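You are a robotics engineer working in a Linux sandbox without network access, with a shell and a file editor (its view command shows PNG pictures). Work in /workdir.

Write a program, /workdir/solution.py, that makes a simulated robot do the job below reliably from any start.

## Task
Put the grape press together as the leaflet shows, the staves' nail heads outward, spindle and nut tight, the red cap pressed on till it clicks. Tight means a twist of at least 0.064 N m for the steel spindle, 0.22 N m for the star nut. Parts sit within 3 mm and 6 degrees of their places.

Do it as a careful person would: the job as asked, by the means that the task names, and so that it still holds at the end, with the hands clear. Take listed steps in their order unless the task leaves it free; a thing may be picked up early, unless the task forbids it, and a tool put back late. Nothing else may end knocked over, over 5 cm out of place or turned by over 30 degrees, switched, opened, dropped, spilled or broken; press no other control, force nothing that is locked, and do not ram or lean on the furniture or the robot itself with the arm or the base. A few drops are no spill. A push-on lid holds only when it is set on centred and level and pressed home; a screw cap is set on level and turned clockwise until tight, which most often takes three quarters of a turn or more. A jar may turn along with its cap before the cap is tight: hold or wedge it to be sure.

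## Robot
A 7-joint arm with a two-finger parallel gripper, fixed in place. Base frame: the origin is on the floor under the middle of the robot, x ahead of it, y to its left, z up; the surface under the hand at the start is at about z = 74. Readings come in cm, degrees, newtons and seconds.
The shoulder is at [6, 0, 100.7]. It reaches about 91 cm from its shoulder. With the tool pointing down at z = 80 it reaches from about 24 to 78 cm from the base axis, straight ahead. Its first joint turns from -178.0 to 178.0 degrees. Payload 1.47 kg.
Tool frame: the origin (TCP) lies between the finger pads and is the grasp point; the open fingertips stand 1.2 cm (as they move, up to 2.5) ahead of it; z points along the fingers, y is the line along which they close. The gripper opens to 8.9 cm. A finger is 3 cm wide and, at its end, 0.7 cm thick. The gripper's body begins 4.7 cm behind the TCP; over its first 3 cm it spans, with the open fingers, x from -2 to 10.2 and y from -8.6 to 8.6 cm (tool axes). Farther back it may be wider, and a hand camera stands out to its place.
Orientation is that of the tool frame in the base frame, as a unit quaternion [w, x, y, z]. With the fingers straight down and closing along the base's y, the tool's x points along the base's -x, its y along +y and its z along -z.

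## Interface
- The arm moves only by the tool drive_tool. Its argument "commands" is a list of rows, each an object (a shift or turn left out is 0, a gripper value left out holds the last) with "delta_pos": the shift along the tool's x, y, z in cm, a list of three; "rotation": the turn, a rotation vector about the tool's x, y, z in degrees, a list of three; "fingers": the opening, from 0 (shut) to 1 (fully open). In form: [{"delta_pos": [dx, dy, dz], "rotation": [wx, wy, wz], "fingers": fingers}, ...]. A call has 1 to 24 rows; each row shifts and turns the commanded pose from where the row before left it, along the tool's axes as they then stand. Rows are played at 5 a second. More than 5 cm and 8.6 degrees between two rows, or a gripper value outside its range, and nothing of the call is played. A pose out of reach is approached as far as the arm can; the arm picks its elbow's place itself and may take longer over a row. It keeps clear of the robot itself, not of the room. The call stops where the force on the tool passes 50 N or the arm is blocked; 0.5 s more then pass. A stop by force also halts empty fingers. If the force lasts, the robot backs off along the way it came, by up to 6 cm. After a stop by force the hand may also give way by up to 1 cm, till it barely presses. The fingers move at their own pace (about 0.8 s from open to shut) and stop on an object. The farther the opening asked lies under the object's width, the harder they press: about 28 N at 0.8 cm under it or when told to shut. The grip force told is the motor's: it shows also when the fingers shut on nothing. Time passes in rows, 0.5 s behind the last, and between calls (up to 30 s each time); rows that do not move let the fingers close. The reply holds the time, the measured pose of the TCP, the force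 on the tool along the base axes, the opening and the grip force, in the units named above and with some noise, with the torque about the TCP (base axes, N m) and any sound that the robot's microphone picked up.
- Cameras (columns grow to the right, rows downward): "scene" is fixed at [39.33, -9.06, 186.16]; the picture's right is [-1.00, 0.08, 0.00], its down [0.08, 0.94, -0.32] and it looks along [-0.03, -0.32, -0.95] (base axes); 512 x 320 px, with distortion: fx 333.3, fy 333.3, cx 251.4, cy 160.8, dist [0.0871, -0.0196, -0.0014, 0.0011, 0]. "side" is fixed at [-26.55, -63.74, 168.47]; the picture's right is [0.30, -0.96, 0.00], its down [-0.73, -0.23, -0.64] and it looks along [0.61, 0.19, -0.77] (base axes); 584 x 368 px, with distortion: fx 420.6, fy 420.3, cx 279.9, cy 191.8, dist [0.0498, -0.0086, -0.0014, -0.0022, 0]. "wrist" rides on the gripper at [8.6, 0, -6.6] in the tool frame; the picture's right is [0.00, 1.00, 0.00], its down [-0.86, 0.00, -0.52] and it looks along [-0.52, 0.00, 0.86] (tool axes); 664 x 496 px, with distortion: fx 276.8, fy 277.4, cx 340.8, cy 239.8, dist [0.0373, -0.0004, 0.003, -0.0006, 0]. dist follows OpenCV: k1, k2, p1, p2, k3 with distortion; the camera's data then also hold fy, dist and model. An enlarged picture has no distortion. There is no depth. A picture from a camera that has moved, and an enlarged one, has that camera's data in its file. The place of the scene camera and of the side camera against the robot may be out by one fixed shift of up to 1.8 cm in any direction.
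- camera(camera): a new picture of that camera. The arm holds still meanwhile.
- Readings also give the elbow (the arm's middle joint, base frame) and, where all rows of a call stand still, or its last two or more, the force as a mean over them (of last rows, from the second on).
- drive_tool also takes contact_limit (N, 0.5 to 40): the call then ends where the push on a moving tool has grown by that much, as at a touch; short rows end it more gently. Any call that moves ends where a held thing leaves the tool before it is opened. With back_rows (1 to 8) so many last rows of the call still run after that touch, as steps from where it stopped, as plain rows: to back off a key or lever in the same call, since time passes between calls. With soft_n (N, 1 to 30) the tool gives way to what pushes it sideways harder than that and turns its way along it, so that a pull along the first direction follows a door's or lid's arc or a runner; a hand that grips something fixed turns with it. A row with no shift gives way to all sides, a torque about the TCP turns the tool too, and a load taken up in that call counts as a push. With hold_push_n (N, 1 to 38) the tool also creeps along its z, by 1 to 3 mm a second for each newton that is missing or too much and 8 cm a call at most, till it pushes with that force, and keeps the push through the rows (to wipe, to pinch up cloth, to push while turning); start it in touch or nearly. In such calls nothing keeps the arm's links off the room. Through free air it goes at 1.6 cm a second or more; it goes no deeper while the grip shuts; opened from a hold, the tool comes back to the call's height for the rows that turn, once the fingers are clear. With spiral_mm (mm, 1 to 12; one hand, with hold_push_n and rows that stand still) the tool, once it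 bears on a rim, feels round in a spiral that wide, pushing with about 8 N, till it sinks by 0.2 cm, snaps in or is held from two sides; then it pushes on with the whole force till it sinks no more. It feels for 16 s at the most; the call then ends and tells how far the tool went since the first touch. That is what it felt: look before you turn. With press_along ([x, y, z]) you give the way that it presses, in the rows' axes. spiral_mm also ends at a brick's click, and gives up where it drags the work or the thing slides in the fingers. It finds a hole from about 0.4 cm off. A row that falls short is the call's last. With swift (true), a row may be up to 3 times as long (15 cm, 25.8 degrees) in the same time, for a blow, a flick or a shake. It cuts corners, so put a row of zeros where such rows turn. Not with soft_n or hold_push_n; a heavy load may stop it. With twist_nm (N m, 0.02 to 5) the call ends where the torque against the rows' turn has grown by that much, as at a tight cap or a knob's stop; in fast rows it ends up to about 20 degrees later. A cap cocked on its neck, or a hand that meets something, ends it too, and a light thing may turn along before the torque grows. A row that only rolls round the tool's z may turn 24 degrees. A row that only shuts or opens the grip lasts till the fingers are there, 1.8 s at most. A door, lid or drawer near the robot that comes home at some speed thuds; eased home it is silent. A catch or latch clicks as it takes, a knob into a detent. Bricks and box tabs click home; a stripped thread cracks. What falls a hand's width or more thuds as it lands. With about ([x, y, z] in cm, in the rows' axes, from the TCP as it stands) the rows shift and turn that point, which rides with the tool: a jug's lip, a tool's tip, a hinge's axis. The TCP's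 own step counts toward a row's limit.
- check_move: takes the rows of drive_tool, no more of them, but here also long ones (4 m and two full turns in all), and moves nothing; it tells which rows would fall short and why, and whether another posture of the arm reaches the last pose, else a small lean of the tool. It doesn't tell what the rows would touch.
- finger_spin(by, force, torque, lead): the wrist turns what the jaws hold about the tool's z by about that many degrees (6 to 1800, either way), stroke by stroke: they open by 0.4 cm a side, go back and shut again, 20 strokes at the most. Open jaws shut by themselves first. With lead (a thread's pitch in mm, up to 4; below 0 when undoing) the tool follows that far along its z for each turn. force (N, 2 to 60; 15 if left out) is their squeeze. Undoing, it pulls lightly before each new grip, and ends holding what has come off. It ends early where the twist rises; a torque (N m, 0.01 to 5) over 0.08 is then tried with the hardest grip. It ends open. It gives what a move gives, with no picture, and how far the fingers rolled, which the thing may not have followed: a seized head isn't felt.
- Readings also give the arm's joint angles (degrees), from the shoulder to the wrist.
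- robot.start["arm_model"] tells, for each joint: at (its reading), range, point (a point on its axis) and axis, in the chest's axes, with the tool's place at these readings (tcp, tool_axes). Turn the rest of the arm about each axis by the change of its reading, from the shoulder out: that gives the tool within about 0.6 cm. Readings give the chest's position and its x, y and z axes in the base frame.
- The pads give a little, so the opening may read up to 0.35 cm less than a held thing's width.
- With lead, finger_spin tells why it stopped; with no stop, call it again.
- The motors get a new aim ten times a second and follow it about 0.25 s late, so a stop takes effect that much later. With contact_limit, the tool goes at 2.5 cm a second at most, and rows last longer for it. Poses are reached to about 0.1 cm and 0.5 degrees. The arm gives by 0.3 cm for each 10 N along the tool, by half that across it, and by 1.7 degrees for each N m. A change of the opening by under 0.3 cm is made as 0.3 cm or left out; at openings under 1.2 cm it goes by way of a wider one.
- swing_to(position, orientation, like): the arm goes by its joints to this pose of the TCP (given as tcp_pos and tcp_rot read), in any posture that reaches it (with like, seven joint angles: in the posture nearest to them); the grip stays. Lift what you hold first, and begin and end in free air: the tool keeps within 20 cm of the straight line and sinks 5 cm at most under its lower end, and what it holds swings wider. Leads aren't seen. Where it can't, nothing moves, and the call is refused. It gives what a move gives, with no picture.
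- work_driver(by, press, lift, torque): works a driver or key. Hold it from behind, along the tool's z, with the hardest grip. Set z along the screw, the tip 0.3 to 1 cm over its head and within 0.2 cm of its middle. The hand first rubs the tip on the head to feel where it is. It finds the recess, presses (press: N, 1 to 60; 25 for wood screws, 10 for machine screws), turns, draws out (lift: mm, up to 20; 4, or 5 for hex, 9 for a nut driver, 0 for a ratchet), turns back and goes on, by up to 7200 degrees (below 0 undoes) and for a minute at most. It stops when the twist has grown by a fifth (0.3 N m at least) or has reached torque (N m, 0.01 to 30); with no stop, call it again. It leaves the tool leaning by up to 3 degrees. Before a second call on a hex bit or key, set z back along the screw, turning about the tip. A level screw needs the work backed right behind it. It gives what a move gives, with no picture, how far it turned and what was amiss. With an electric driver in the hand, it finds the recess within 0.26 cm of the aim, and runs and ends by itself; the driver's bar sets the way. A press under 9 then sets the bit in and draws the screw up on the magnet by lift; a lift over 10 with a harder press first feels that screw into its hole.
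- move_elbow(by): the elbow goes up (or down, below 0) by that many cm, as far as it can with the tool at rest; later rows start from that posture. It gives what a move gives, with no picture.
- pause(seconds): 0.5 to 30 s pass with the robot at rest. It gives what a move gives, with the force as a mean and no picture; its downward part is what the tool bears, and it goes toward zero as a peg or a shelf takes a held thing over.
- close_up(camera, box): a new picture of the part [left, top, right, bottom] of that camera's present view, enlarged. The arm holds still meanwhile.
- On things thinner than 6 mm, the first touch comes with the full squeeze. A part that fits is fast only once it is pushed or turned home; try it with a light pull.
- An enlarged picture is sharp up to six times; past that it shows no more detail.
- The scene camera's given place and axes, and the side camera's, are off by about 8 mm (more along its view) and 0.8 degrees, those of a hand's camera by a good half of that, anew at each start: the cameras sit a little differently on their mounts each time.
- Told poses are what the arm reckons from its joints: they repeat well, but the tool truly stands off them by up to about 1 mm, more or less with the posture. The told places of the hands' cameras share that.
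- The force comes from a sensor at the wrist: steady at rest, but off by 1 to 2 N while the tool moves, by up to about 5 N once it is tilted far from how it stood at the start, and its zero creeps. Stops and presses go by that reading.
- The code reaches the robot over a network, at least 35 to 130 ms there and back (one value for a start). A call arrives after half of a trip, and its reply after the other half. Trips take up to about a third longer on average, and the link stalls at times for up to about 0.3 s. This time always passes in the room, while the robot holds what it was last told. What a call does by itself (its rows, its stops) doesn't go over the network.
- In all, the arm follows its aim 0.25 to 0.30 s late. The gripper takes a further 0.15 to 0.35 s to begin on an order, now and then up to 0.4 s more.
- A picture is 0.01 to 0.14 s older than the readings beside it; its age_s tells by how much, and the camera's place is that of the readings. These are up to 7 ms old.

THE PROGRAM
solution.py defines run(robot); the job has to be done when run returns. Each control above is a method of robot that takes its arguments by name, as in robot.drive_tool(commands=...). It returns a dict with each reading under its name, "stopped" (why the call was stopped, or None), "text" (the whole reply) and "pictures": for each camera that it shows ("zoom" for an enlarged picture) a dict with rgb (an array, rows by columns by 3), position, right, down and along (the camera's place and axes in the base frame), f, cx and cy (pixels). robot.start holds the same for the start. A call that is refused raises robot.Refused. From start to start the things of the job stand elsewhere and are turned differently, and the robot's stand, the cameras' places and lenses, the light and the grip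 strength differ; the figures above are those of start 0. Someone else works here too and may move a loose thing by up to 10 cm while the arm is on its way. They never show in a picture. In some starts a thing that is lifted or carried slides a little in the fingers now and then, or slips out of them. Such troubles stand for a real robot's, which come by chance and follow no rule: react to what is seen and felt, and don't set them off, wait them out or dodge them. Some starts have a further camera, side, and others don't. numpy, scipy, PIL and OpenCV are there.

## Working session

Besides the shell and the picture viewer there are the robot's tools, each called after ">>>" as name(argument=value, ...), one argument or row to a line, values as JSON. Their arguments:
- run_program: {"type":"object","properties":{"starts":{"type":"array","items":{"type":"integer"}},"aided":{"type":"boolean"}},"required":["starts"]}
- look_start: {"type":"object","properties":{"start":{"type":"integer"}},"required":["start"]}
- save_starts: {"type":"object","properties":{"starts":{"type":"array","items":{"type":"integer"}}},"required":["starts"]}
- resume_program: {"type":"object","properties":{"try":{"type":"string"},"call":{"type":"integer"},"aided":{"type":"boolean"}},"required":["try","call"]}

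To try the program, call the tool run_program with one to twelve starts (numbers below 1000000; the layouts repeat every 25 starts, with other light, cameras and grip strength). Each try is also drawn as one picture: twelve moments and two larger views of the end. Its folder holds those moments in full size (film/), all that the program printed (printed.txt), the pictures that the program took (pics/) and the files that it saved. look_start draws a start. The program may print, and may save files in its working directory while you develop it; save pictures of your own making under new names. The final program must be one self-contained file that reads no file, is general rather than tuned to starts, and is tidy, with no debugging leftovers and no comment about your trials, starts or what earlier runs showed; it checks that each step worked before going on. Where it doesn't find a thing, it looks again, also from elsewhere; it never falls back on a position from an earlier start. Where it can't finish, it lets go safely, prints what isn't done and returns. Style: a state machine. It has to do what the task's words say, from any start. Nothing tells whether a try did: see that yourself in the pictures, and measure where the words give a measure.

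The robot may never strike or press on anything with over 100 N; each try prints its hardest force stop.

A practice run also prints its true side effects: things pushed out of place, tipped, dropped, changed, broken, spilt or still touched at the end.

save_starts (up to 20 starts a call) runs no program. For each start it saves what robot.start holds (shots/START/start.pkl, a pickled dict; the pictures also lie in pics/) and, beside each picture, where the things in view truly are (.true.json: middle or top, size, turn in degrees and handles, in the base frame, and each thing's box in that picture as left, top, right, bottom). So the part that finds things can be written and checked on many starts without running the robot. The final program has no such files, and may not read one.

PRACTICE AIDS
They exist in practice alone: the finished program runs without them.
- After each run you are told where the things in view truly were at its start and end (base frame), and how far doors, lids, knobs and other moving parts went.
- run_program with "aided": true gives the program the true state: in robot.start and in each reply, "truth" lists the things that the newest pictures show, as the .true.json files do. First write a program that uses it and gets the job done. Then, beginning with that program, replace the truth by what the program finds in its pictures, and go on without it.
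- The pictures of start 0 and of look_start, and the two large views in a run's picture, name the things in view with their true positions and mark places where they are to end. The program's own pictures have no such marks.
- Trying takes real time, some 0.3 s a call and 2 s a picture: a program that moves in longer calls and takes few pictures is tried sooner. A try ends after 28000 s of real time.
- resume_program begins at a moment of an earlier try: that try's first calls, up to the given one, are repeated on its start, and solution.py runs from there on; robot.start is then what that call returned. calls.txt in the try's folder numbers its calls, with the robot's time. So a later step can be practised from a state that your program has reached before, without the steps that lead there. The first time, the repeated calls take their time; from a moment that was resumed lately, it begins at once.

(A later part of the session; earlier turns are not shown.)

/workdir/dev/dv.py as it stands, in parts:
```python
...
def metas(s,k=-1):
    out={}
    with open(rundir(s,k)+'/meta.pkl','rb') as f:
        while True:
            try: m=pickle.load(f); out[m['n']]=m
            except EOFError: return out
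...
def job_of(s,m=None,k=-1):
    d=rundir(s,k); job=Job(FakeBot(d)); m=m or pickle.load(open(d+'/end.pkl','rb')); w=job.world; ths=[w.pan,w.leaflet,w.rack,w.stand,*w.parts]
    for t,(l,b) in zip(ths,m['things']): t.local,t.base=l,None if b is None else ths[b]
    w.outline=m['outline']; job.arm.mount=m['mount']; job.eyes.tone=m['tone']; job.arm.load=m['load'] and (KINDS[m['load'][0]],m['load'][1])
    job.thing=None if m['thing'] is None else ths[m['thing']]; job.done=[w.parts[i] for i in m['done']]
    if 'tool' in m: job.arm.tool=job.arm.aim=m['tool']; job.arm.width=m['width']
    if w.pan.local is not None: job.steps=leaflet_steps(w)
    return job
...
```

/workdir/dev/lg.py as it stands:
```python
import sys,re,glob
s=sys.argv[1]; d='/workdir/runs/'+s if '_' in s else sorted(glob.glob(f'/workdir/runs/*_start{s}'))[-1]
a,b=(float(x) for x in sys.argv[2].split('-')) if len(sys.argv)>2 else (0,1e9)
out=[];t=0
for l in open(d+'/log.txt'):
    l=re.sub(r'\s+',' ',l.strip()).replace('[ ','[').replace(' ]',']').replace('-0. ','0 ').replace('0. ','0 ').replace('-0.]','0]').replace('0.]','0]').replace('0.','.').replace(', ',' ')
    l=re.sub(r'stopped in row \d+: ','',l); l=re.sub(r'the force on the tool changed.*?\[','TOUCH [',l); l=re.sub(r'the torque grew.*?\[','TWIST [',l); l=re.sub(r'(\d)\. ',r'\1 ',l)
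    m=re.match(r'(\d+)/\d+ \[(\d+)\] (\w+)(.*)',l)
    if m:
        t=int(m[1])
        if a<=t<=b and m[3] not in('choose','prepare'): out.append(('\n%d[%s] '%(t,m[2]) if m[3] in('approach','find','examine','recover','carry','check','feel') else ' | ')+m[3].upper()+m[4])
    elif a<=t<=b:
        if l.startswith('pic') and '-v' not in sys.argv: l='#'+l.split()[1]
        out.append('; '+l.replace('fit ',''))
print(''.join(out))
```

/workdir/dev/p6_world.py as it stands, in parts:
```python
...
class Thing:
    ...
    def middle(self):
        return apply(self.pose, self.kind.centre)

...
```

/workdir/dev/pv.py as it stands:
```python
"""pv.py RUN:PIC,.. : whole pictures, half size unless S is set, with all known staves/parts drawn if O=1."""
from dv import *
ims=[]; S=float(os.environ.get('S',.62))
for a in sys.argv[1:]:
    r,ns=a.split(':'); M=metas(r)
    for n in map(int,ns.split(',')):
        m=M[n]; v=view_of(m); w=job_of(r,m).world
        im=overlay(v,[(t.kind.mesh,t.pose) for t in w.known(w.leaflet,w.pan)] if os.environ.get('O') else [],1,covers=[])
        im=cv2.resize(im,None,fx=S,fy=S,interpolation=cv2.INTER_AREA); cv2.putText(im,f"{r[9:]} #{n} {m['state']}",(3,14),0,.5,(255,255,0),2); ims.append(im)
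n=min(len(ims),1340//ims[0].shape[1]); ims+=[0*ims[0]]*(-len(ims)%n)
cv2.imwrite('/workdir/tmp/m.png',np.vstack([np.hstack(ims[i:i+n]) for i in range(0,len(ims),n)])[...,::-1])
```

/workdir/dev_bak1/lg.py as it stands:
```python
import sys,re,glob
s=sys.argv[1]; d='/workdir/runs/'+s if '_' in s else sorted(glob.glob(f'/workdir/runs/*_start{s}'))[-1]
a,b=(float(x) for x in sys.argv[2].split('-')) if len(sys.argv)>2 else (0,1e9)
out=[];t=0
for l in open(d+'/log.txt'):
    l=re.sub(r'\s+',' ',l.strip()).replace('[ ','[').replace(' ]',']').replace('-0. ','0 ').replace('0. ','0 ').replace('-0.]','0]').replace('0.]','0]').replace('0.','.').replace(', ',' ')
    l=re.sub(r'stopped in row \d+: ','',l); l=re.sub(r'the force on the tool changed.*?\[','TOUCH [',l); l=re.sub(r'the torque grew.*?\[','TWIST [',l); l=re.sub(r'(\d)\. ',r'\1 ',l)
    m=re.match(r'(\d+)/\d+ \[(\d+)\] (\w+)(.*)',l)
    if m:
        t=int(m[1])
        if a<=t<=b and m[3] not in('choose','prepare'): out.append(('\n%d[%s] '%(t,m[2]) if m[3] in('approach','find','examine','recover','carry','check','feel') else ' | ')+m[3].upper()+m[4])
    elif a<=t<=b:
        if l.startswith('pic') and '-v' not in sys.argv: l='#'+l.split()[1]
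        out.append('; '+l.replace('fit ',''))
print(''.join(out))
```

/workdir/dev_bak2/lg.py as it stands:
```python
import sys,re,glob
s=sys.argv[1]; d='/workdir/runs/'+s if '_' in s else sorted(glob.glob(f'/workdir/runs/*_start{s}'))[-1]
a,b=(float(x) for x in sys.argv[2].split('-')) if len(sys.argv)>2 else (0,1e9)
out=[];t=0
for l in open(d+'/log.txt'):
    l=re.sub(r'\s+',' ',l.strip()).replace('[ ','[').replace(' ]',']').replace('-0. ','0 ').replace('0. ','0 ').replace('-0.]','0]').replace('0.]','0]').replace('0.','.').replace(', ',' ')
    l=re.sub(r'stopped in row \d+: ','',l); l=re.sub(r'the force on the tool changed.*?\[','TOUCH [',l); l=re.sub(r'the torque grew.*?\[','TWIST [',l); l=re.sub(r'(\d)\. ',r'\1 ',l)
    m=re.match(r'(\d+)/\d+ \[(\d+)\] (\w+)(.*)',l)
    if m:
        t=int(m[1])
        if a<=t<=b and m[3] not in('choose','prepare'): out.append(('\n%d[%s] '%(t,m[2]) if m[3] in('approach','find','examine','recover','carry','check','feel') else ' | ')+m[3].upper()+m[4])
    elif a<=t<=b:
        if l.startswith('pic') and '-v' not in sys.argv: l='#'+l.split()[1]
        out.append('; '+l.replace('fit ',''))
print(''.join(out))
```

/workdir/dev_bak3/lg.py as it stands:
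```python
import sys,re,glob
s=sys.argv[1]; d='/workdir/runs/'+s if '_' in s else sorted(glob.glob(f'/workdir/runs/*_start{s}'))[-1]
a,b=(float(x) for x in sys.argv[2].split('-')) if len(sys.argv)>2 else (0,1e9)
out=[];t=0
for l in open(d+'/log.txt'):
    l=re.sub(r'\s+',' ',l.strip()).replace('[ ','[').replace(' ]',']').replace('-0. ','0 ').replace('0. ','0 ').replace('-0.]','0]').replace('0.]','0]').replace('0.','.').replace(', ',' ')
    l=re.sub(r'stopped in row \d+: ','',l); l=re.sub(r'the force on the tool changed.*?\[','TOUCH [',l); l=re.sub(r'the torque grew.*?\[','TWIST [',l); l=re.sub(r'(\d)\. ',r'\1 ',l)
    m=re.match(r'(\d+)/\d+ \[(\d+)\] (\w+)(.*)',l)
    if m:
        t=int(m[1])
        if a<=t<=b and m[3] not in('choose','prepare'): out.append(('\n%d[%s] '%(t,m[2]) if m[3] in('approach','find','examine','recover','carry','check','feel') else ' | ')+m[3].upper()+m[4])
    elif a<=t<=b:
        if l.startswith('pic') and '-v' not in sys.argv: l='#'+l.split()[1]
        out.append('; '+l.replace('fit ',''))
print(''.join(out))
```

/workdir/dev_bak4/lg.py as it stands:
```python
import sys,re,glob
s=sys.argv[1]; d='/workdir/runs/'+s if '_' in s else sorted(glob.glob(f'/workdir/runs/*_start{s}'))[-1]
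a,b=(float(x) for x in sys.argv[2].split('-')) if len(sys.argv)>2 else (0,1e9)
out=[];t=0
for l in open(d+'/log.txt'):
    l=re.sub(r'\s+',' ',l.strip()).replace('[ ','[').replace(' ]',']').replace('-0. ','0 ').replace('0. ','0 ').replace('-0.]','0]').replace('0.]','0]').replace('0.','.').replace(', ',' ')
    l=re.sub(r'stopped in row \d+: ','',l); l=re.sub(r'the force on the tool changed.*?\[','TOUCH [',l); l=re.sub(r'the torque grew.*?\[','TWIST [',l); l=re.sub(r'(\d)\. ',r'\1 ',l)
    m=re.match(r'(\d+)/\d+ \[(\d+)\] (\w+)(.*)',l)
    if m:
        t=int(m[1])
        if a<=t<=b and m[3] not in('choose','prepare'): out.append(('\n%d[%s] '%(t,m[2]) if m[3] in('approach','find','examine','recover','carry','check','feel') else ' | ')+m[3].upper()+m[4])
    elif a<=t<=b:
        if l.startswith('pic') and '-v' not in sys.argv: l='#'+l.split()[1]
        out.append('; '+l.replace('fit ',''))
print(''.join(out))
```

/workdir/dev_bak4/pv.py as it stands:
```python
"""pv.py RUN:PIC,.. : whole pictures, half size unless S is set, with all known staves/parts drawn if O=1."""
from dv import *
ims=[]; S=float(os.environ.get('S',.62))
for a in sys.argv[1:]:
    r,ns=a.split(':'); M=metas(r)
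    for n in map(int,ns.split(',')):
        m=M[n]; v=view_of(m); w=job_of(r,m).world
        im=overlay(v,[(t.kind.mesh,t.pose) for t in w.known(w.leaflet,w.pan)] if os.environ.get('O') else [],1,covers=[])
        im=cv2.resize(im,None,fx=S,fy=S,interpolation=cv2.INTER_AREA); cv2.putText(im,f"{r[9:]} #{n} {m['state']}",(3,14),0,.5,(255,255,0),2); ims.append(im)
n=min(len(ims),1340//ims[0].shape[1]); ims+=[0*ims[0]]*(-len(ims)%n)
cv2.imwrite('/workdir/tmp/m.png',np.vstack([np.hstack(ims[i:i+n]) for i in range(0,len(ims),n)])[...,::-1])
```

View /workdir/tmp/m.png

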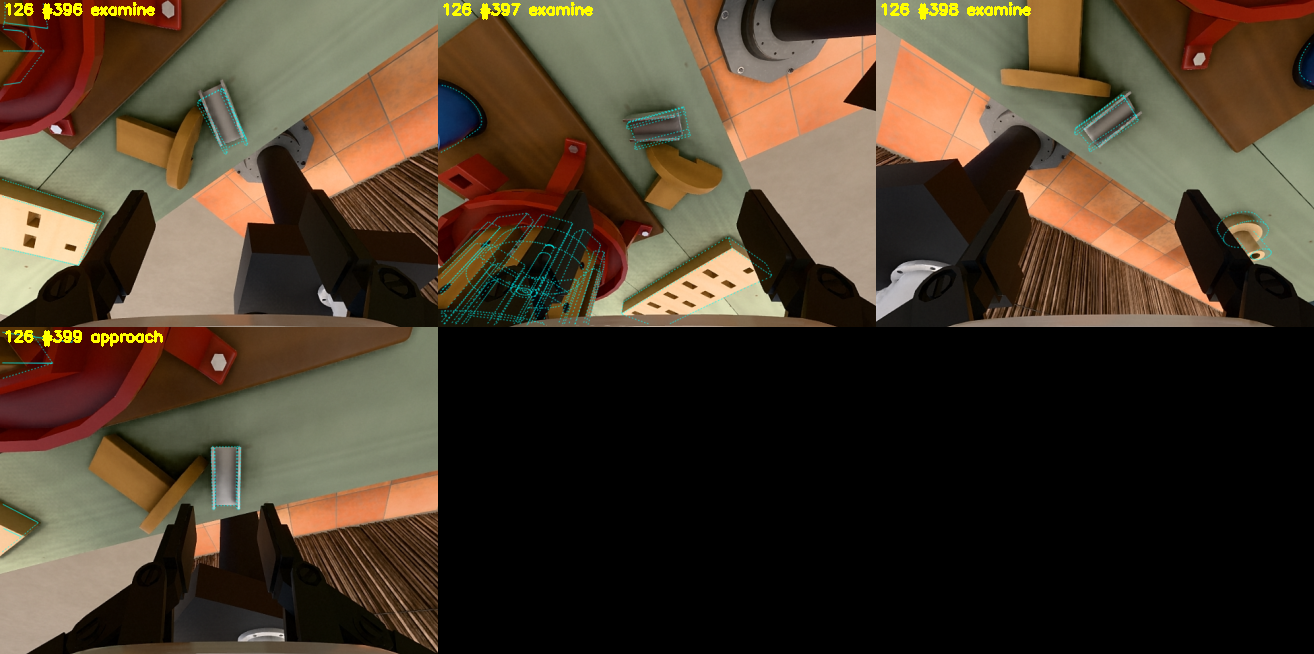

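```bash
cd /workdir/dev; python lg.py 031_start127 1090-1200 | cut -c1-330 | grep -v CHECK; python lg.py 031_start130 1650-1800 | cut -c1-330 | grep -v CHECK;  python lg.py 031_start135 1100-1300 | cut -c1-330 | grep -v CHECK; python lg.py 031_start126 1330-1480 | cut -c1-330 | grep -v CHECK
```

```text
 | RELEASE [.02 -.02 .99] F [.3 .1 -.8]
1096[12] APPROACH hoop w1.0 o2.6 take [18 44 77 0 0 -75.] leave [14 65 91 0 0 -71.] -> pan; #86; hoop r.70 s.85 [-.09 -.05 -.01] [0 0 0] | GRASP; TROUBLE the fingers missed the hoop
1106[12] RECOVER
1108[12] EXAMINE; #87; #88; #89; out hoop 1.23 [47.8 -1.1 74.7] [0 0 1.] 1.10 [47.8 -1.1 74.7] [0 0 1.]
1122[12] APPROACH hoop w1.0 o2.6 take [10 42 77 0 0 -83.] leave [14 65 91 0 0 -71.] -> pan; #90; hoop r.25 s.88 [.06 -.01 0] [0 .2 0] | GRASP | INJECT; INJECT hoop [0 0 4.4]; TROUBLE injected | TRACE_DROP; #91; #92; hoop r.50 s.71 [-.06 -.01 -.22] [-2.2 -1.1 -.2]
1181[12] EXAMINE; #93; #94; #95; out hoop 1.24 [48 -.9 74.7] [0 0 -1.] 1.11 [48 -.9 74.7] [0 0 -1.]
1193[12] APPROACH hoop w1.0 o2.6 take [10 42 77 0 0 -84.] leave [14 65 91 0 0 -71.] -> pan; #96; hoop r.25 s.89 [.03 .01 0] [0 .1 -.4]

1655[11] APPROACH hoop w1.0 o2.6 take [-5 56 77 0 0 -12.] leave [47 61 91 0 0 -88.] -> pan; #181; hoop r.25 s.92 [-.01 .02 -.02] [-1.2 .3 .3] | GRASP; stop TOUCH [61.8 -4.9 77.9] F [-.4 1.6 .5] M [-.25 .0 .02] w 2.55; TROUBLE the fingers met something on their way to the hoop
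1687[11] RECOVER
1688[11] EXAMINE; #182; #183; #184; out hoop 1.11 [7.1 -4 74.7] [0 0 -1.] 1.11 [7.1 -4 74.7] [0 0 -1.]
1702[11] APPROACH hoop w1.0 o2.6 take [-5 56 77 0 0 -12.] leave [47 61 91 0 0 -88.] -> pan; #185; hoop r.25 s.95 [-.02 .01 0] [-1.1 .3 -.1] | GRASP; stop TOUCH [61.79 -4.97 77.92] F [.2 1.5 .2] M [-.21 .0 .01] w 2.65; TROUBLE the fingers met something on their way to the hoop
1734[11] RECOVER
1736[11] EXAMINE; #186; #187; #188; out hoop 1.13 [7.1 -4 74.7] [0 0 -1.] 1.02 [7.2 -4 74.7] [0 0 -1.]
1750[11] APPROACH hoop w1.0 o2.6 take [-4 56 77 0 0 -4.] leave [47 61 91 0 0 -88.] -> pan; #189; hoop r.25 s.96 [-.05 .02 -.02] [-1.3 .1 .1] | GRASP | INJECT; INJECT hoop [.3 2.5 11.3]; TROUBLE injected | TRACE_DROP; #190; #191; hoop r.50 s.16 [-.02 -.01 .15] [-.1 -.4 -.3]; colour .11; colour .09
1800[11] FIND; #192; #193; hoop r.70 s.66 [.14 .11 .03] [0 0 .1]; hoop r.70 s.61 [.14 .1 .03] [0 0 .6]
 | GRASP; TROUBLE the fingers missed the hoop
1133[12] RECOVER
1134[12] EXAMINE; #92; #93; #94; out hoop 1.23 [64.2 4.7 74.7] [0 0 -1.] 1.11 [64.3 4.7 74.7] [0 0 1.]
1149[12] APPROACH hoop w1.0 o2.6 take [4 67 77 0 0 4.] leave [67 64 91 0 0 -73.] -> pan; #95; hoop r.25 s.91 [.04 0 -.01] [.1 0 .2] | GRASP | INJECT; INJECT hoop [-.3 2.4 11.1]; stop None thud [72.33 7.12 87.97] F [-.2 .0 .2] M [.02 .01 .0] w 2.45; TROUBLE injected | TRACE_DROP; #96; #97; hoop r.50 s.26 [0 0 -.23] [0 -.3 -1.4]; 
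1205[12] FIND; #98; #99; hoop r.70 s.77 [-.05 -.13 0] [0 0 1.4]; hoop r.70 s.78 [.07 .03 .01] [0 0 1.2]; hoop r.70 s.72 [-.05 -.13 .01] [0 0 -.6]
1215[12] EXAMINE; #100; #101; #102; out hoop 1.19 [65.2 6.2 74.7] [0 0 -1.] 1.09 [65.2 6.2 74.7] [0 0 -1.]
1228[12] APPROACH hoop w1.0 o2.6 take [5 68 77 0 0 8.] leave [67 64 91 0 0 -73.] -> pan; #103; hoop r.25 s.91 [.03 .03 0] [-.1 .1 -.2] | GRASP; stop TOUCH [73.71 5.81 78.57] F [-.4 .2 .4] M [-.01 -.03 .0] w 2.58; TROUBLE the fingers met something on their way to the hoop
1264[12] RECOVER
1265[12] EXAMINE; #104; #105; #106; out hoop 1.18 [65.2 6.2 74.7] [0 0 -1.] 1.08 [65.2 6.2 74.7] [0 0 -1.]
1281[12] APPROACH hoop w1.0 o2.6 take [5 68 77 0 0 8.] leave [67 64 91 0 0 -73.] -> pan; #107; hoop r.25 s.91 [.04 -.01 -.01] [0 0 0]
 | GRASP | INJECT; INJECT hoop [1.5 0 5.9]; TROUBLE injected | TRACE_DROP; #113; #114; hoop r.50 s.36 [-.01 .03 -.14] [-1 -.6 .6]; colour .22; colour .25
1372[12] FIND; #115; #116; hoop r.70 s.66 [.02 -.28 -.01] [0 0 1.1]; hoop r.70 s.62 [.02 -.28 -.01] [0 0 3.5]
1383[12] EXAMINE; #117; #118; #119; rack+ r.25 s.99 [0 .01 .02] [0 0 .1]; out hoop .97 [11.2 64 74.7] [0 0 -1.] .80 [11.1 63.7 74.7] [0 0 1.]
1395[12] APPROACH hoop w1.0 o2.6 take [92 67 77 0 0 -71.] leave [53 63 91 0 0 -78.] -> pan; #120; hoop r.25 s.80 [0 .03 0] [-.1 .1 .3] | GRASP; TROUBLE the fingers missed the hoop
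1432[12] RECOVER
1433[12] EXAMINE; #121; #122; #123; rack+ r.25 s.94 [-.01 .06 .03] [0 0 -.1]; out hoop 1.08 [11.2 64 74.7] [0 0 -1.] .99 [11.2 64 74.7] [0 0 -1.]
1449[12] APPROACH hoop w1.0 o2.6 take [85 56 77 0 0 -5.] leave [38 62 91 0 0 -94.] -> pan; #124; hoop r.25 s.89 [.02 -.05 -.02] [.3 .7 -.3] | GRASP
1480[12] CARRY w .99 F [-.2 0 -3.2]; #125; hoop r.25 s.99 [-.02 .04 .1] [-.1 -.5 .3]; pan+ r.25 s.78 [.02 .01 -.01] [0 0 0]
```

```bash
cd /workdir/dev; O=1 S=.66 python pv.py 031_start127:86,90 031_start130:181,189 031_start135:91,103 031_start126:120,124 031_start135:100
```

```text
(no output)
```

View /workdir/tmp/m.png

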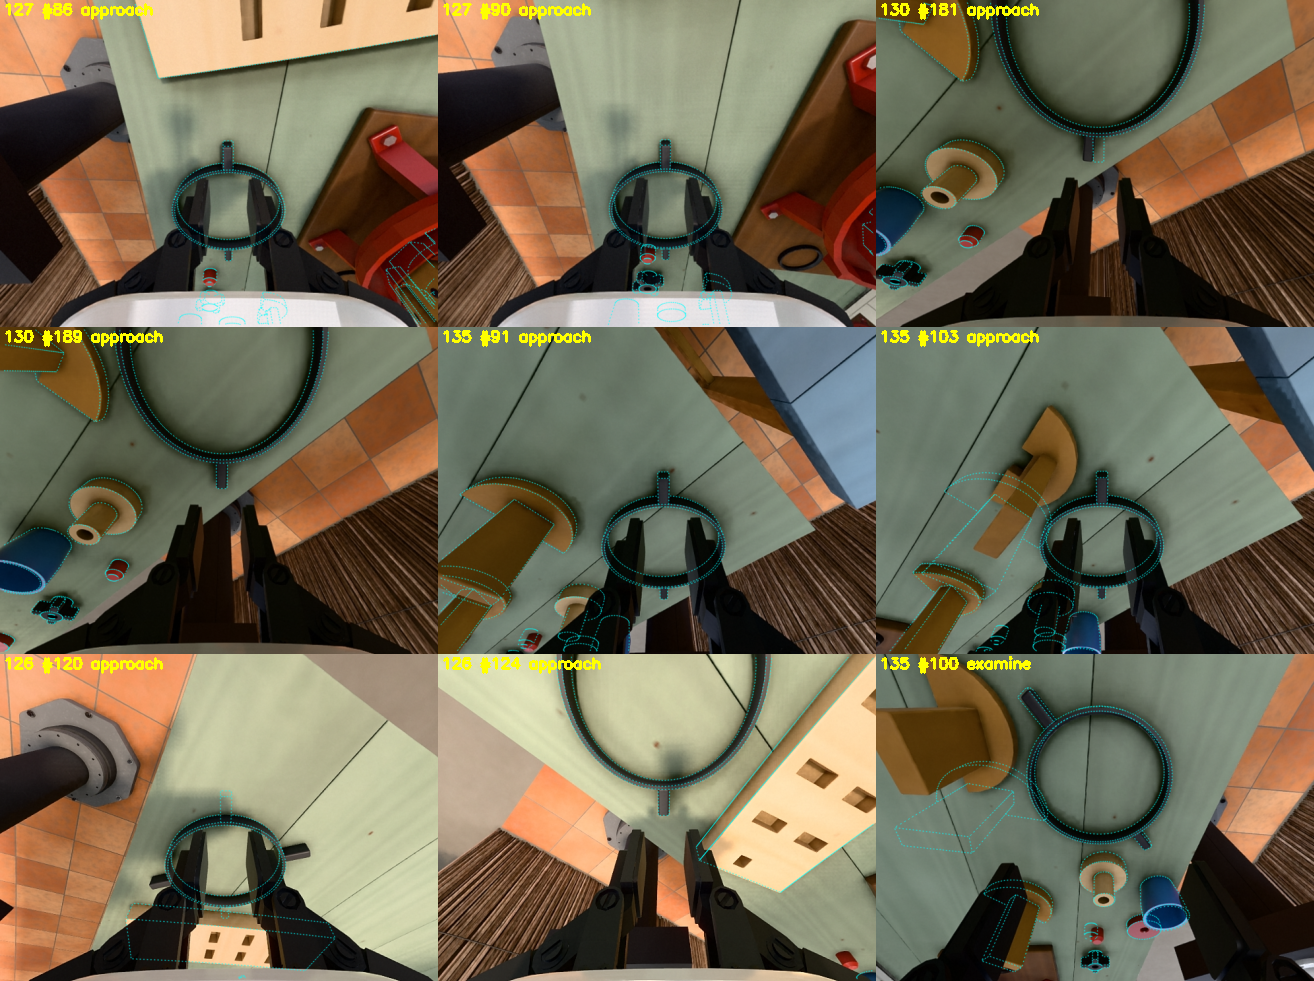

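```bash
cd /workdir/dev; python lg.py 031_start133 2480-2760 | cut -c1-420 | grep -v CHECK | head -30; python - <<'E'
from dv import *
for r,ns in (('031_start127',(86,89)),('031_start135',(91,94))):
    M=metas(r)
    for n in (ns[0],ns[1]+1): print(r,n,job_of(r,M[n]).world.parts[4].middle.round(1))
E
```

```text
2483[14] FEEL [.11 -.04 3.5] F [-1 .6 1.8]
2484[14] CARRY w 4.0 F [-1.2 .5 1.4]; #197; pressing board r.25 s.53 [.02 0 0] [0 0 .1]; pressing board r.70 s.46 [-.09 .01 .12] [.2 .3 .2]; pressing board r.70 s.51 [.1 0 .04] [.2 .5 -.3]; pressing board r.70 s.53 [-.07 0 -.13] [-.2 1.6 .1]; pressing board r.70 s.48 [.18 -.02 -.26] [-.2 -1.1 -.5]; pressing board r.70 s.60 [0 -.04 -.09] [-.9 -.7 -.1]; pressing board r.70 s.43 [-.03 0 -.09] [.1 4 -.2]; pressing board 
2493[14] FEEL [.06 .02 3.62] F [-1 .6 1.5]
2494[14] CARRY w 4.0 F [-1.3 .3 1.3]; #198; pressing board r.25 s.47 [0 0 .01] [.1 0 -.1]; pressing board r.70 s.50 [-.11 .01 .15] [.4 .4 .1]; pressing board r.70 s.54 [.07 0 .03] [.3 .4 -.3]; pressing board r.70 s.52 [.01 -.01 -.16] [-.1 1.9 -.3]; pressing board r.70 s.48 [.17 -.01 -.24] [-.1 -1 -.4]; pressing board r.70 s.59 [.04 -.04 -.1] [-.6 -.7 -.5]; pressing board r.70 s.42 [-.07 -.02 -.06] [-.2 3.8 -.5]; pres
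2503[14] FEEL [-.01 -.08 3.36] F [-1.2 .1 .8]
2504[14] CARRY w 4.0 F [-1.3 .6 1.4]; #199; pressing board r.25 s.44 [-.02 0 0] [0 -.2 0]; pressing board r.70 s.53 [-.19 0 .11] [.1 -.5 0]; pressing board r.70 s.48 [.14 .01 -.01] [.4 1.2 0]; pressing board r.70 s.51 [-.1 -.01 -.12] [-.3 1 .3]; pressing board r.70 s.49 [.17 -.01 -.25] [-.1 -1.4 -.4]; pressing board r.70 s.58 [.03 -.04 -.12] [-.7 -.6 -.3]; pressing board r.70 s.43 [-.03 -.01 -.09] [-.1 4.1 -.1]; pres
2513[14] FEEL [-.01 .01 3.51] F [-1 .8 1.1]
2514[14] CARRY w 4.0 F [-1.3 .7 .8]; #200; pressing board r.25 s.49 [-.01 0 -.01] [0 -.3 0]; pressing board r.70 s.50 [-.19 .01 .12] [.1 -1 .1]; pressing board r.70 s.49 [.09 .01 .02] [.5 .6 -.2]; pressing board r.70 s.55 [.07 -.01 -.18] [-.1 2.6 -.1]; pressing board r.70 s.47 [.18 0 -.27] [-.1 -1.4 -.3]; pressing board r.70 s.54 [-.01 -.02 -.02] [-.4 -1.2 0]; pressing board r.70 s.39 [-.02 0 -.1] [0 4.3 .1]; pressin
2522[14] FEEL [-.05 .03 3.49] F [-1.1 1 1.5]; TROUBLE the pressing board does not go in
2522[14] RECOVER
2524[14] CARRY w 4.0 F [-1.4 .5 1.]; #201; pressing board r.25 s.53 [0 0 0] [.1 0 -.1] | LOWER; stop TOUCH [46.89 5.81 8.2] F [-4.6 -.5 4.0] M [.06 -.71 -.1] w 4.0
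2531[14] FEEL [-.1 -.03 3.41] F [-4.6 -.5 4.]
2532[14] CARRY w 4.0 F [-1.4 .5 1.5]; #202; pressing board r.25 s.53 [-.01 0 -.01] [0 -.1 0] | LOWER; stop TOUCH [47 5.76 8.21] F [-2.7 .3 3.1] M [-.03 -.49 .0] w 4.0
2540[14] FEEL [.01 -.09 3.44] F [-2.7 .3 3.1]
2541[14] CARRY w 4.0 F [-.8 .6 1.4]; #203; pressing board r.25 s.46 [.01 -.01 -.01] [0 0 0]; pressing board r.70 s.52 [-.18 0 .11] [.3 .4 -.3]; pressing board r.70 s.46 [.04 -.01 -.05] [-.1 1.1 -.3]; pressing board r.70 s.52 [-.05 -.01 -.2] [-.2 .4 0]; pressing board r.70 s.53 [.2 .01 -.23] [.2 -.9 -.1]; pressing board r.70 s.61 [.05 -.04 -.1] [-.7 0 -.2]; pressing board r.70 s.39 [-.11 -.01 -.11] [0 5.8 -.4]; pressi
2549[14] FEEL [.08 -.01 3.45] F [-1 .8 2.2]
2551[14] CARRY w 4.0 F [-1.4 .7 1.4]; #204; pressing board r.25 s.45 [.03 -.01 -.02] [-.1 .2 0]; pressing board r.70 s.55 [-.13 -.01 .13] [-.1 1 0]; pressing board r.70 s.46 [.04 0 -.01] [-.1 1.1 .2]; pressing board r.70 s.59 [0 -.01 -.22] [-.2 1.8 -.2]; pressing board r.70 s.48 [.2 0 -.21] [.1 -.9 -.5]; pressing board r.70 s.59 [.04 -.03 -.07] [-.6 -.1 -.3]; pressing board r.70 s.41 [-.07 0 -.04] [-.1 4.5 .2]; press
2560[14] FEEL [.03 .02 3.46] F [-2.7 .5 2.4]
2561[14] CARRY w 4.0 F [-1.2 .1 1.5]; #205; pressing board r.25 s.47 [.02 0 0] [.1 0 -.2]; pressing board r.70 s.47 [-.16 .03 .15] [.6 -1.3 0]; pressing board r.70 s.53 [.07 -.02 -.07] [-.1 .5 -.3]; pressing board r.70 s.53 [-.08 -.01 -.05] [-.2 .4 .2]; pressing board r.70 s.47 [.17 -.01 -.32] [-.2 -1.2 -.2]; pressing board r.70 s.60 [.06 -.03 -.1] [-.7 0 -.1]; pressing board r.70 s.40 [-.05 -.01 -.08] [-.1 5 -.2]; p
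2569[14] FEEL [-.05 0 3.48] F [-1 .5 1.2]
2570[14] CARRY w 4.0 F [-1.5 .6 1.1]; #206; pressing board r.25 s.44 [-.01 0 0] [0 0 -.1]; pressing board r.70 s.51 [-.13 .02 .17] [.4 -.2 .1]; pressing board r.70 s.52 [.11 0 -.01] [.3 1.1 -.4]; pressing board r.70 s.56 [-.1 0 -.09] [-.3 .8 .3]; pressing board r.70 s.48 [.19 0 -.25] [.2 -1.1 -.5]; pressing board r.70 s.59 [.04 -.03 -.06] [-.5 -.2 -.3]; pressing board r.70 s.41 [-.06 .01 -.1] [.5 4.5 -.2]; pressing b
2579[14] FEEL [-.05 .06 3.48] F [-1.8 -.1 1.1]
2580[14] CARRY w 4.0 F [-1.4 .5 1.6]; #207; pressing board r.25 s.46 [.01 0 -.01] [0 0 0]; pressing board r.70 s.46 [-.19 .02 .14] [.4 -1.4 0]; pressing board r.70 s.51 [.12 -.01 -.01] [.2 1 -.3]; pressing board r.70 s.51 [-.08 -.01 -.1] [-.2 .3 .2]; pressing board r.70 s.46 [.22 -.01 -.22] [.1 -.8 -.6]; pressing board r.70 s.61 [.06 -.04 -.09] [-.7 0 -.2]; pressing board r.70 s.38 [-.06 .01 -.15] [.2 4.9 -.2]; press
2589[14] FEEL [-.05 .03 3.37] F [-1.1 .5 1.7]
2590[14] CARRY w 4.0 F [-.8 .3 1.4]; #208; pressing board r.25 s.48 [-.02 0 .01] [.1 -.3 -.1]; pressing board r.70 s.50 [-.19 .01 .11] [.3 0 -.3]; pressing board r.70 s.52 [.11 0 .02] [.2 .9 -.2]; pressing board r.70 s.62 [-.18 -.02 -.16] [-.4 -.1 -.1]; pressing board r.70 s.46 [.19 -.01 -.23] [.1 -1 -.6]; pressing board r.70 s.60 [.05 -.04 -.07] [-.6 .1 -.3]; pressing board r.70 s.40 [-.04 .01 -.12] [.2 5 -.1]; pres
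2599[14] FEEL [.1 .02 3.46] F [-1 .8 1.6]; TROUBLE the pressing board does not go in
2599[14] RECOVER
2600[14] CARRY w 4.0 F [-1.5 .4 1.4]; #209; pressing board r.25 s.52 [0 0 0] [0 -.2 0] | LOWER; stop TOUCH [46.94 5.87 8.12] F [-1.2 .3 1.4] M [-.03 -.28 -.01] w 4.0
2608[14] FEEL [-.01 .01 3.38] F [-1.2 .3 1.4]
031_start127 86 [47.9  4.9 74.7]
031_start127 90 [47.8 -1.1 74.7]
031_start135 91 [66.   2.1 74.7]
031_start135 95 [64.2  4.7 74.7]
```

```bash
cd /workdir/dev; sed -n 95,301p p4_search.py
```

```text
                nearer = taken.copy()
                for _, mesh in other.skins[::-1]:
                    skin = view.silhouette(mesh, T) > nearer
                    nearer |= skin
                    if other not in (PAN, RACK) or view.colours[kind.colour][skin].sum() > 0.4 * skin.sum():
                        taken |= skin
            self.free.append(view.colours["free"] * (cv2.dilate(taken, np.ones((5, 5), np.uint8)) == 0))

    def seeds(self, height):
        """Middles of patches of the thing's colour on a level, strongest first."""
        found = []
        for view, free in zip(self.views, self.free):
            small = cv2.resize(view.colours[self.kind.colour] * free, None, fx=0.25, fy=0.25,
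                               interpolation=cv2.INTER_AREA)
            size = 0.1 * min(self.kind.radius, 12) * view.f[0] / (view.cam[2, 3] - height)
            blurred = cv2.GaussianBlur(small, (0, 0), max(size, 0.8))
            rows, cols = np.nonzero((blurred == ndimage.maximum_filter(blurred, 5)) & (blurred > 0.05))
            if len(rows):
                found += zip(blurred[rows, cols], view.on_level(np.c_[cols, rows] * 4 + 1.5, height))
        seeds = []
        for _, p in sorted(found, key=lambda f: -f[0]):
            if all(np.linalg.norm(p - q) > 0.5 * self.kind.radius + 0.5 for q in seeds):
                seeds.append(p)
        return seeds

    def best_views(self, middle):
        """The three pictures, with their free pixels, that show a place best."""
        patch = plane_grid(middle, 4, 4 / self.kind.radius, middle[2])

        def merit(pair):
            uv = pair[0].project(patch)
            shown = (pair[0].sample(pair[1], uv) * pair[0].inside(uv)).mean()
            return shown ** 2 / np.linalg.norm(pair[0].cam[:3, 3] - middle)

        return sorted(zip(self.views, self.free), key=merit)[-3:]

    def match(self, poses, window):
        """For poses with a common middle: the score of each at its best level shift, and the shifted pose."""
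        middle, scale = apply(poses[0], self.kind.centre), self.scale
        half, slack = int((1.5 * self.kind.radius + 1) * scale), int(window * scale)
        grid = plane_grid(middle, half + slack, scale, middle[2])
        band = cv2.getStructuringElement(cv2.MORPH_ELLIPSE, (11, 11))
        gain, seen = np.zeros((2, len(poses), 2 * slack + 1, 2 * slack + 1), np.float32)
        for view, free in self.best_views(middle):
            uv, eye = view.project(grid), view.cam[:3, 3]
            visible = view.sample(free, uv) * view.inside(uv)
            evidence = [view.sample(view.colours[colour], uv) * visible for colour, _ in self.kind.skins]
            for k, T in enumerate(poses):
                covered = np.zeros((2 * half + 1,) * 2, np.uint8)
                for (_, mesh), plane in zip(self.kind.skins[::-1], evidence[::-1]):
                    rays = apply(T, mesh.V) - eye
                    P = eye + rays * (middle[2] - eye[2]) / np.minimum(rays[:, 2:], -1)
                    mask = fill((P - middle)[:, :2] * scale + half, mesh, apply(inv(T), eye), covered.shape) > covered
                    covered |= mask
                    ring = cv2.dilate(mask.astype(np.uint8), band) > covered
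                    kernel = (mask / max(mask.sum(), 1) - ring / max(ring.sum(), 1)).astype(np.float32)
                    gain[k] += cv2.matchTemplate(plane, kernel, cv2.TM_CCORR)
                    seen[k] += cv2.matchTemplate(visible, np.maximum(kernel, 0), cv2.TM_CCORR)
        scores = gain / np.maximum(seen, 0.8 * len(self.kind.skins))
        found = []
        for T, score in zip(poses, scores):
            row, col = np.unravel_index(score.argmax(), score.shape)
            found.append((float(score.max()), shift((col - slack) / scale, (row - slack) / scale) @ T))
        return found

    def around(self, place, rests, window):
        """The best ways of lying near a place on a level, best first, as (score, pose)."""
        found = []
        for rest in rests:
            spins = [0] if self.kind.round and tilt_of(rest) % 179 < 1 else range(0, 360, 12)
            tried = sorted(self.match([flat(*place, a) @ rest for a in spins], window), key=lambda f: -f[0])
            for score, T in tried[:1] + [f for f in tried if self.kind.offset(f[1], tried[0][1])[1] > 60][:1]:
                middle = apply(T, self.kind.centre)
                near = [shift(*middle) @ turn(z=a) @ shift(*-middle) @ T for a in ((-8, -4, 0, 4, 8) if spins != [0] else (0,))]
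                found.append(max(self.match(near, 0.15 * self.kind.radius + 0.3), key=lambda f: f[0]))
        return sorted(found, key=lambda f: -f[0])

    def hull(self, place, half, cell, ground):
        """A block of cells about a place: near 1 where all pictures show the thing's colour, -1 under the ground points."""
        corner, size = np.array([place[0] - half, place[1] - half, TABLE - 3 * cell]), int(2 * half / cell) + 1
        ground = ground[(np.abs(ground - place)[:, :2] < half).all(1)]
        heights = np.full((size, size), TABLE)
        np.maximum.at(heights, tuple(np.int32((ground - corner)[:, :2] / cell).T), ground[:, 2])
        heights = ndimage.grey_erosion(ndimage.grey_closing(heights, 3), 3).reshape(-1, 1)
        layers = int((heights.max() - TABLE + 2 * self.kind.radius) / cell) + 4
        P = corner + cell * (np.moveaxis(np.indices((size, size, layers)), 0, -1).reshape(size * size, layers, 3) + 0.5)
        evidence = []
        for view, free in self.best_views(place):
            uv = view.project(P)
            colour = cv2.dilate(view.colours[self.kind.colour], np.ones((3, 3), np.uint8))
            shown = colour * free + (0.5 + 0.3 * colour) * (1 - free)
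            evidence.append(np.where(view.inside(uv), view.sample(shown, uv), 0.5))
        cells = np.where(P[..., 2] < heights - 0.3, -1, np.mean(evidence, 0) ** 2)
        return np.pad(cells.reshape(size, size, layers), 1), corner - cell

    def anyhow(self, place, window, ground, count):
        """Different poses at any slant near a place that keep best within the hull, found by trial and improvement."""
        kind, random = self.kind, np.random.default_rng(0)
        cell = (kind.radius + window) / 36
        hull, corner = self.hull(place, kind.radius + window, cell, ground)
        dots = kind.dots[random.permutation(len(kind.dots))[:100]] - kind.centre

        def score(spins, middles):
            cells = np.int32((dots @ spins.inv().as_matrix() + middles[:, None] - corner) / cell)
            return hull[tuple(np.moveaxis(cells.clip(0, np.array(hull.shape) - 1), -1, 0))].mean(1)

        odds = np.maximum(hull, 0).ravel() ** 4 + 1e-12
        starts = np.unravel_index(random.choice(hull.size, 6000, p=odds / odds.sum()), hull.shape)
        spins = Rotation.from_quat(random.normal(size=(6000, 4)))
        middles = corner + cell * np.transpose(starts) - spins.apply(random.choice(dots, 6000))
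        scores = score(spins, middles)
        for number, step in zip(np.geomspace(1200, 150, 120).astype(int), np.geomspace(0.3, 0.025, 120)):
            best = np.argsort(-scores)[:number]
            spins, middles, scores = spins[best], middles[best], scores[best]
            turned = Rotation.from_rotvec(random.normal(0, step, (number, 3))) * spins
            shifted = middles + random.normal(0, 0.4 * step * kind.radius, (number, 3))
            tried = score(turned, shifted)
            better = tried > scores
            spins = Rotation.from_quat(np.where(better[:, None], turned.as_quat(), spins.as_quat()))
            middles[better], scores[better] = shifted[better], tried[better]
        poses = [pose(middle, spin) @ shift(*-kind.centre) for middle, spin in zip(middles, spins.as_matrix())]
        return leaders(kind, zip(scores, poses), count)


def leaders(kind, rated, count):
    """Of (merit, pose) pairs, the best poses that differ clearly from each other."""
    poses = []
    for _, T in sorted(rated, key=lambda f: -f[0]):
        if len(poses) < count and all(gap > 1.0 or angle > 20 for gap, angle, _ in (kind.offset(T, U) for U in poses)):
            poses.append(T)
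    return poses


def fit_pose(mesh, T, views, sigma, reaches, covers=(), frame=None):
    """Refines a pose by the edges in the pictures. Covers, as (mesh, pose), may hide some of them.

    Sigma is in the axes of `frame`, or in the base axes about the thing's middle.
    Returns the pose and the share of its edges that the pictures bear out.
    """
    frame = shift(*apply(T, mesh.centre())) if frame is None else frame
    local = inv(frame) @ T
    eyes = [inv(view.cam) for view in views]
    hiding = [[(other, eye @ U) for other, U in [(view.hand, view.tool), *covers]] for view, eye in zip(views, eyes)]
    x, shares, _ = fit_edges(sigma, lambda y: [(view, mesh, eye @ frame @ nudge(y) @ local, hidden)
                                               for view, eye, hidden in zip(views, eyes, hiding)], reaches)
    return frame @ nudge(x) @ local, float(np.mean(sorted(shares)[len(shares) // 2:]))


def in_sight(P, view, covers):
    """Those of the points that lie in a picture and are not hidden."""
    P = P[view.inside(view.project(P))]
    for other, U in [(view.hand, view.tool), *covers]:
        P = P[~other.hides(apply(inv(U), view.cam[:3, 3]), apply(inv(U), P))]
    return P


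def colour_share(kind, T, view, covers=()):
    """How much of the thing's visible surface has its colour in a picture."""
    P = in_sight(apply(T, kind.dots[::len(kind.dots) // 400 + 1]), view, covers)
    return float(view.sample(view.colours[kind.colour], view.project(P)[None]).mean()) if len(P) > 5 else 0.0


def nail_score(kind, T, views, covers):
    """From -1 to 1: whether the pictures show nail heads where a thing in this pose turns them to the camera."""
    scores = []
    for view in views if kind.nails else ():
        for p in in_sight(apply(T, kind.nails), view, covers):
            if unit(p - view.cam[:3, 3]) @ T[:3, 1] > 0.3:
                head, wood = (view.sample(view.soft, view.project(p + circle(r, 8) @ T[:3, (0, 2)].T)[None])[0] for r in (0.1, 0.5))
                scores.append(2 * ramp(np.linalg.norm(np.median(head, 0) - np.median(wood, 0)), 12, 35) - 1)
    return sum(scores) / max(len(scores), 2)


def thread_score(kind, T, views, covers):
    """From -1 to 1: whether the spindle is darker where this pose has its long thread than at its other end."""
    scores = []
    for view in views if kind is SPINDLE else ():
        ends = [in_sight(apply(T, [(0, 0, z) for z in np.arange(low, low + 3.5, 0.25)]), view, covers) for low in (1.5, 10.5)]
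        if min(map(len, ends)) > 3 and abs(unit(ends[0][0] - view.cam[:3, 3]) @ T[:3, 2]) < 0.85:
            shank, thread = (view.sample(view.rgb, view.project(P)[None]).mean() + 1 for P in ends)
            scores.append(np.clip(4 * np.log(shank / thread), -1, 1))
    return sum(scores) / max(len(scores), 2)


def calibrate(views, pan):
    """The wrist camera's pose on the hand, and the pan's pose, from pictures of the pan."""
    sightings = []
    for view in views:
        start = Search(PAN, [view]).match([pan], 2.5)[0][1]
        ray = unit(apply(start, (0, 0, 7)) - view.cam[:3, 3])
        T, share = max((fit_pose(PAN.mesh, shift(*ray * d) @ start, [view], (1, 1, 1, 0.7, 0.7, 2), WIDE)
                        for d in (-1.4, -0.7, 0, 0.7, 1.4)), key=lambda f: f[1])
        if share > 0.62:
            sightings.append((view.tool, apply(inv(view.cam) @ T, MARKS)))

    if len(sightings) < 4:
        return None

    def errors(x):
        marks = apply(pan @ flat(x[6], x[7], 0, x[8]), MARKS)
        gaps = [apply(tool @ MOUNT @ nudge(x), seen) - marks for tool, seen in sightings]
        return np.r_[np.ravel(gaps) / 0.08, x[:6] / 0.5]

    x = least_squares(errors, np.zeros(9), loss="soft_l1").x
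    return MOUNT @ nudge(x), pan @ flat(x[6], x[7], 0, x[8])
```

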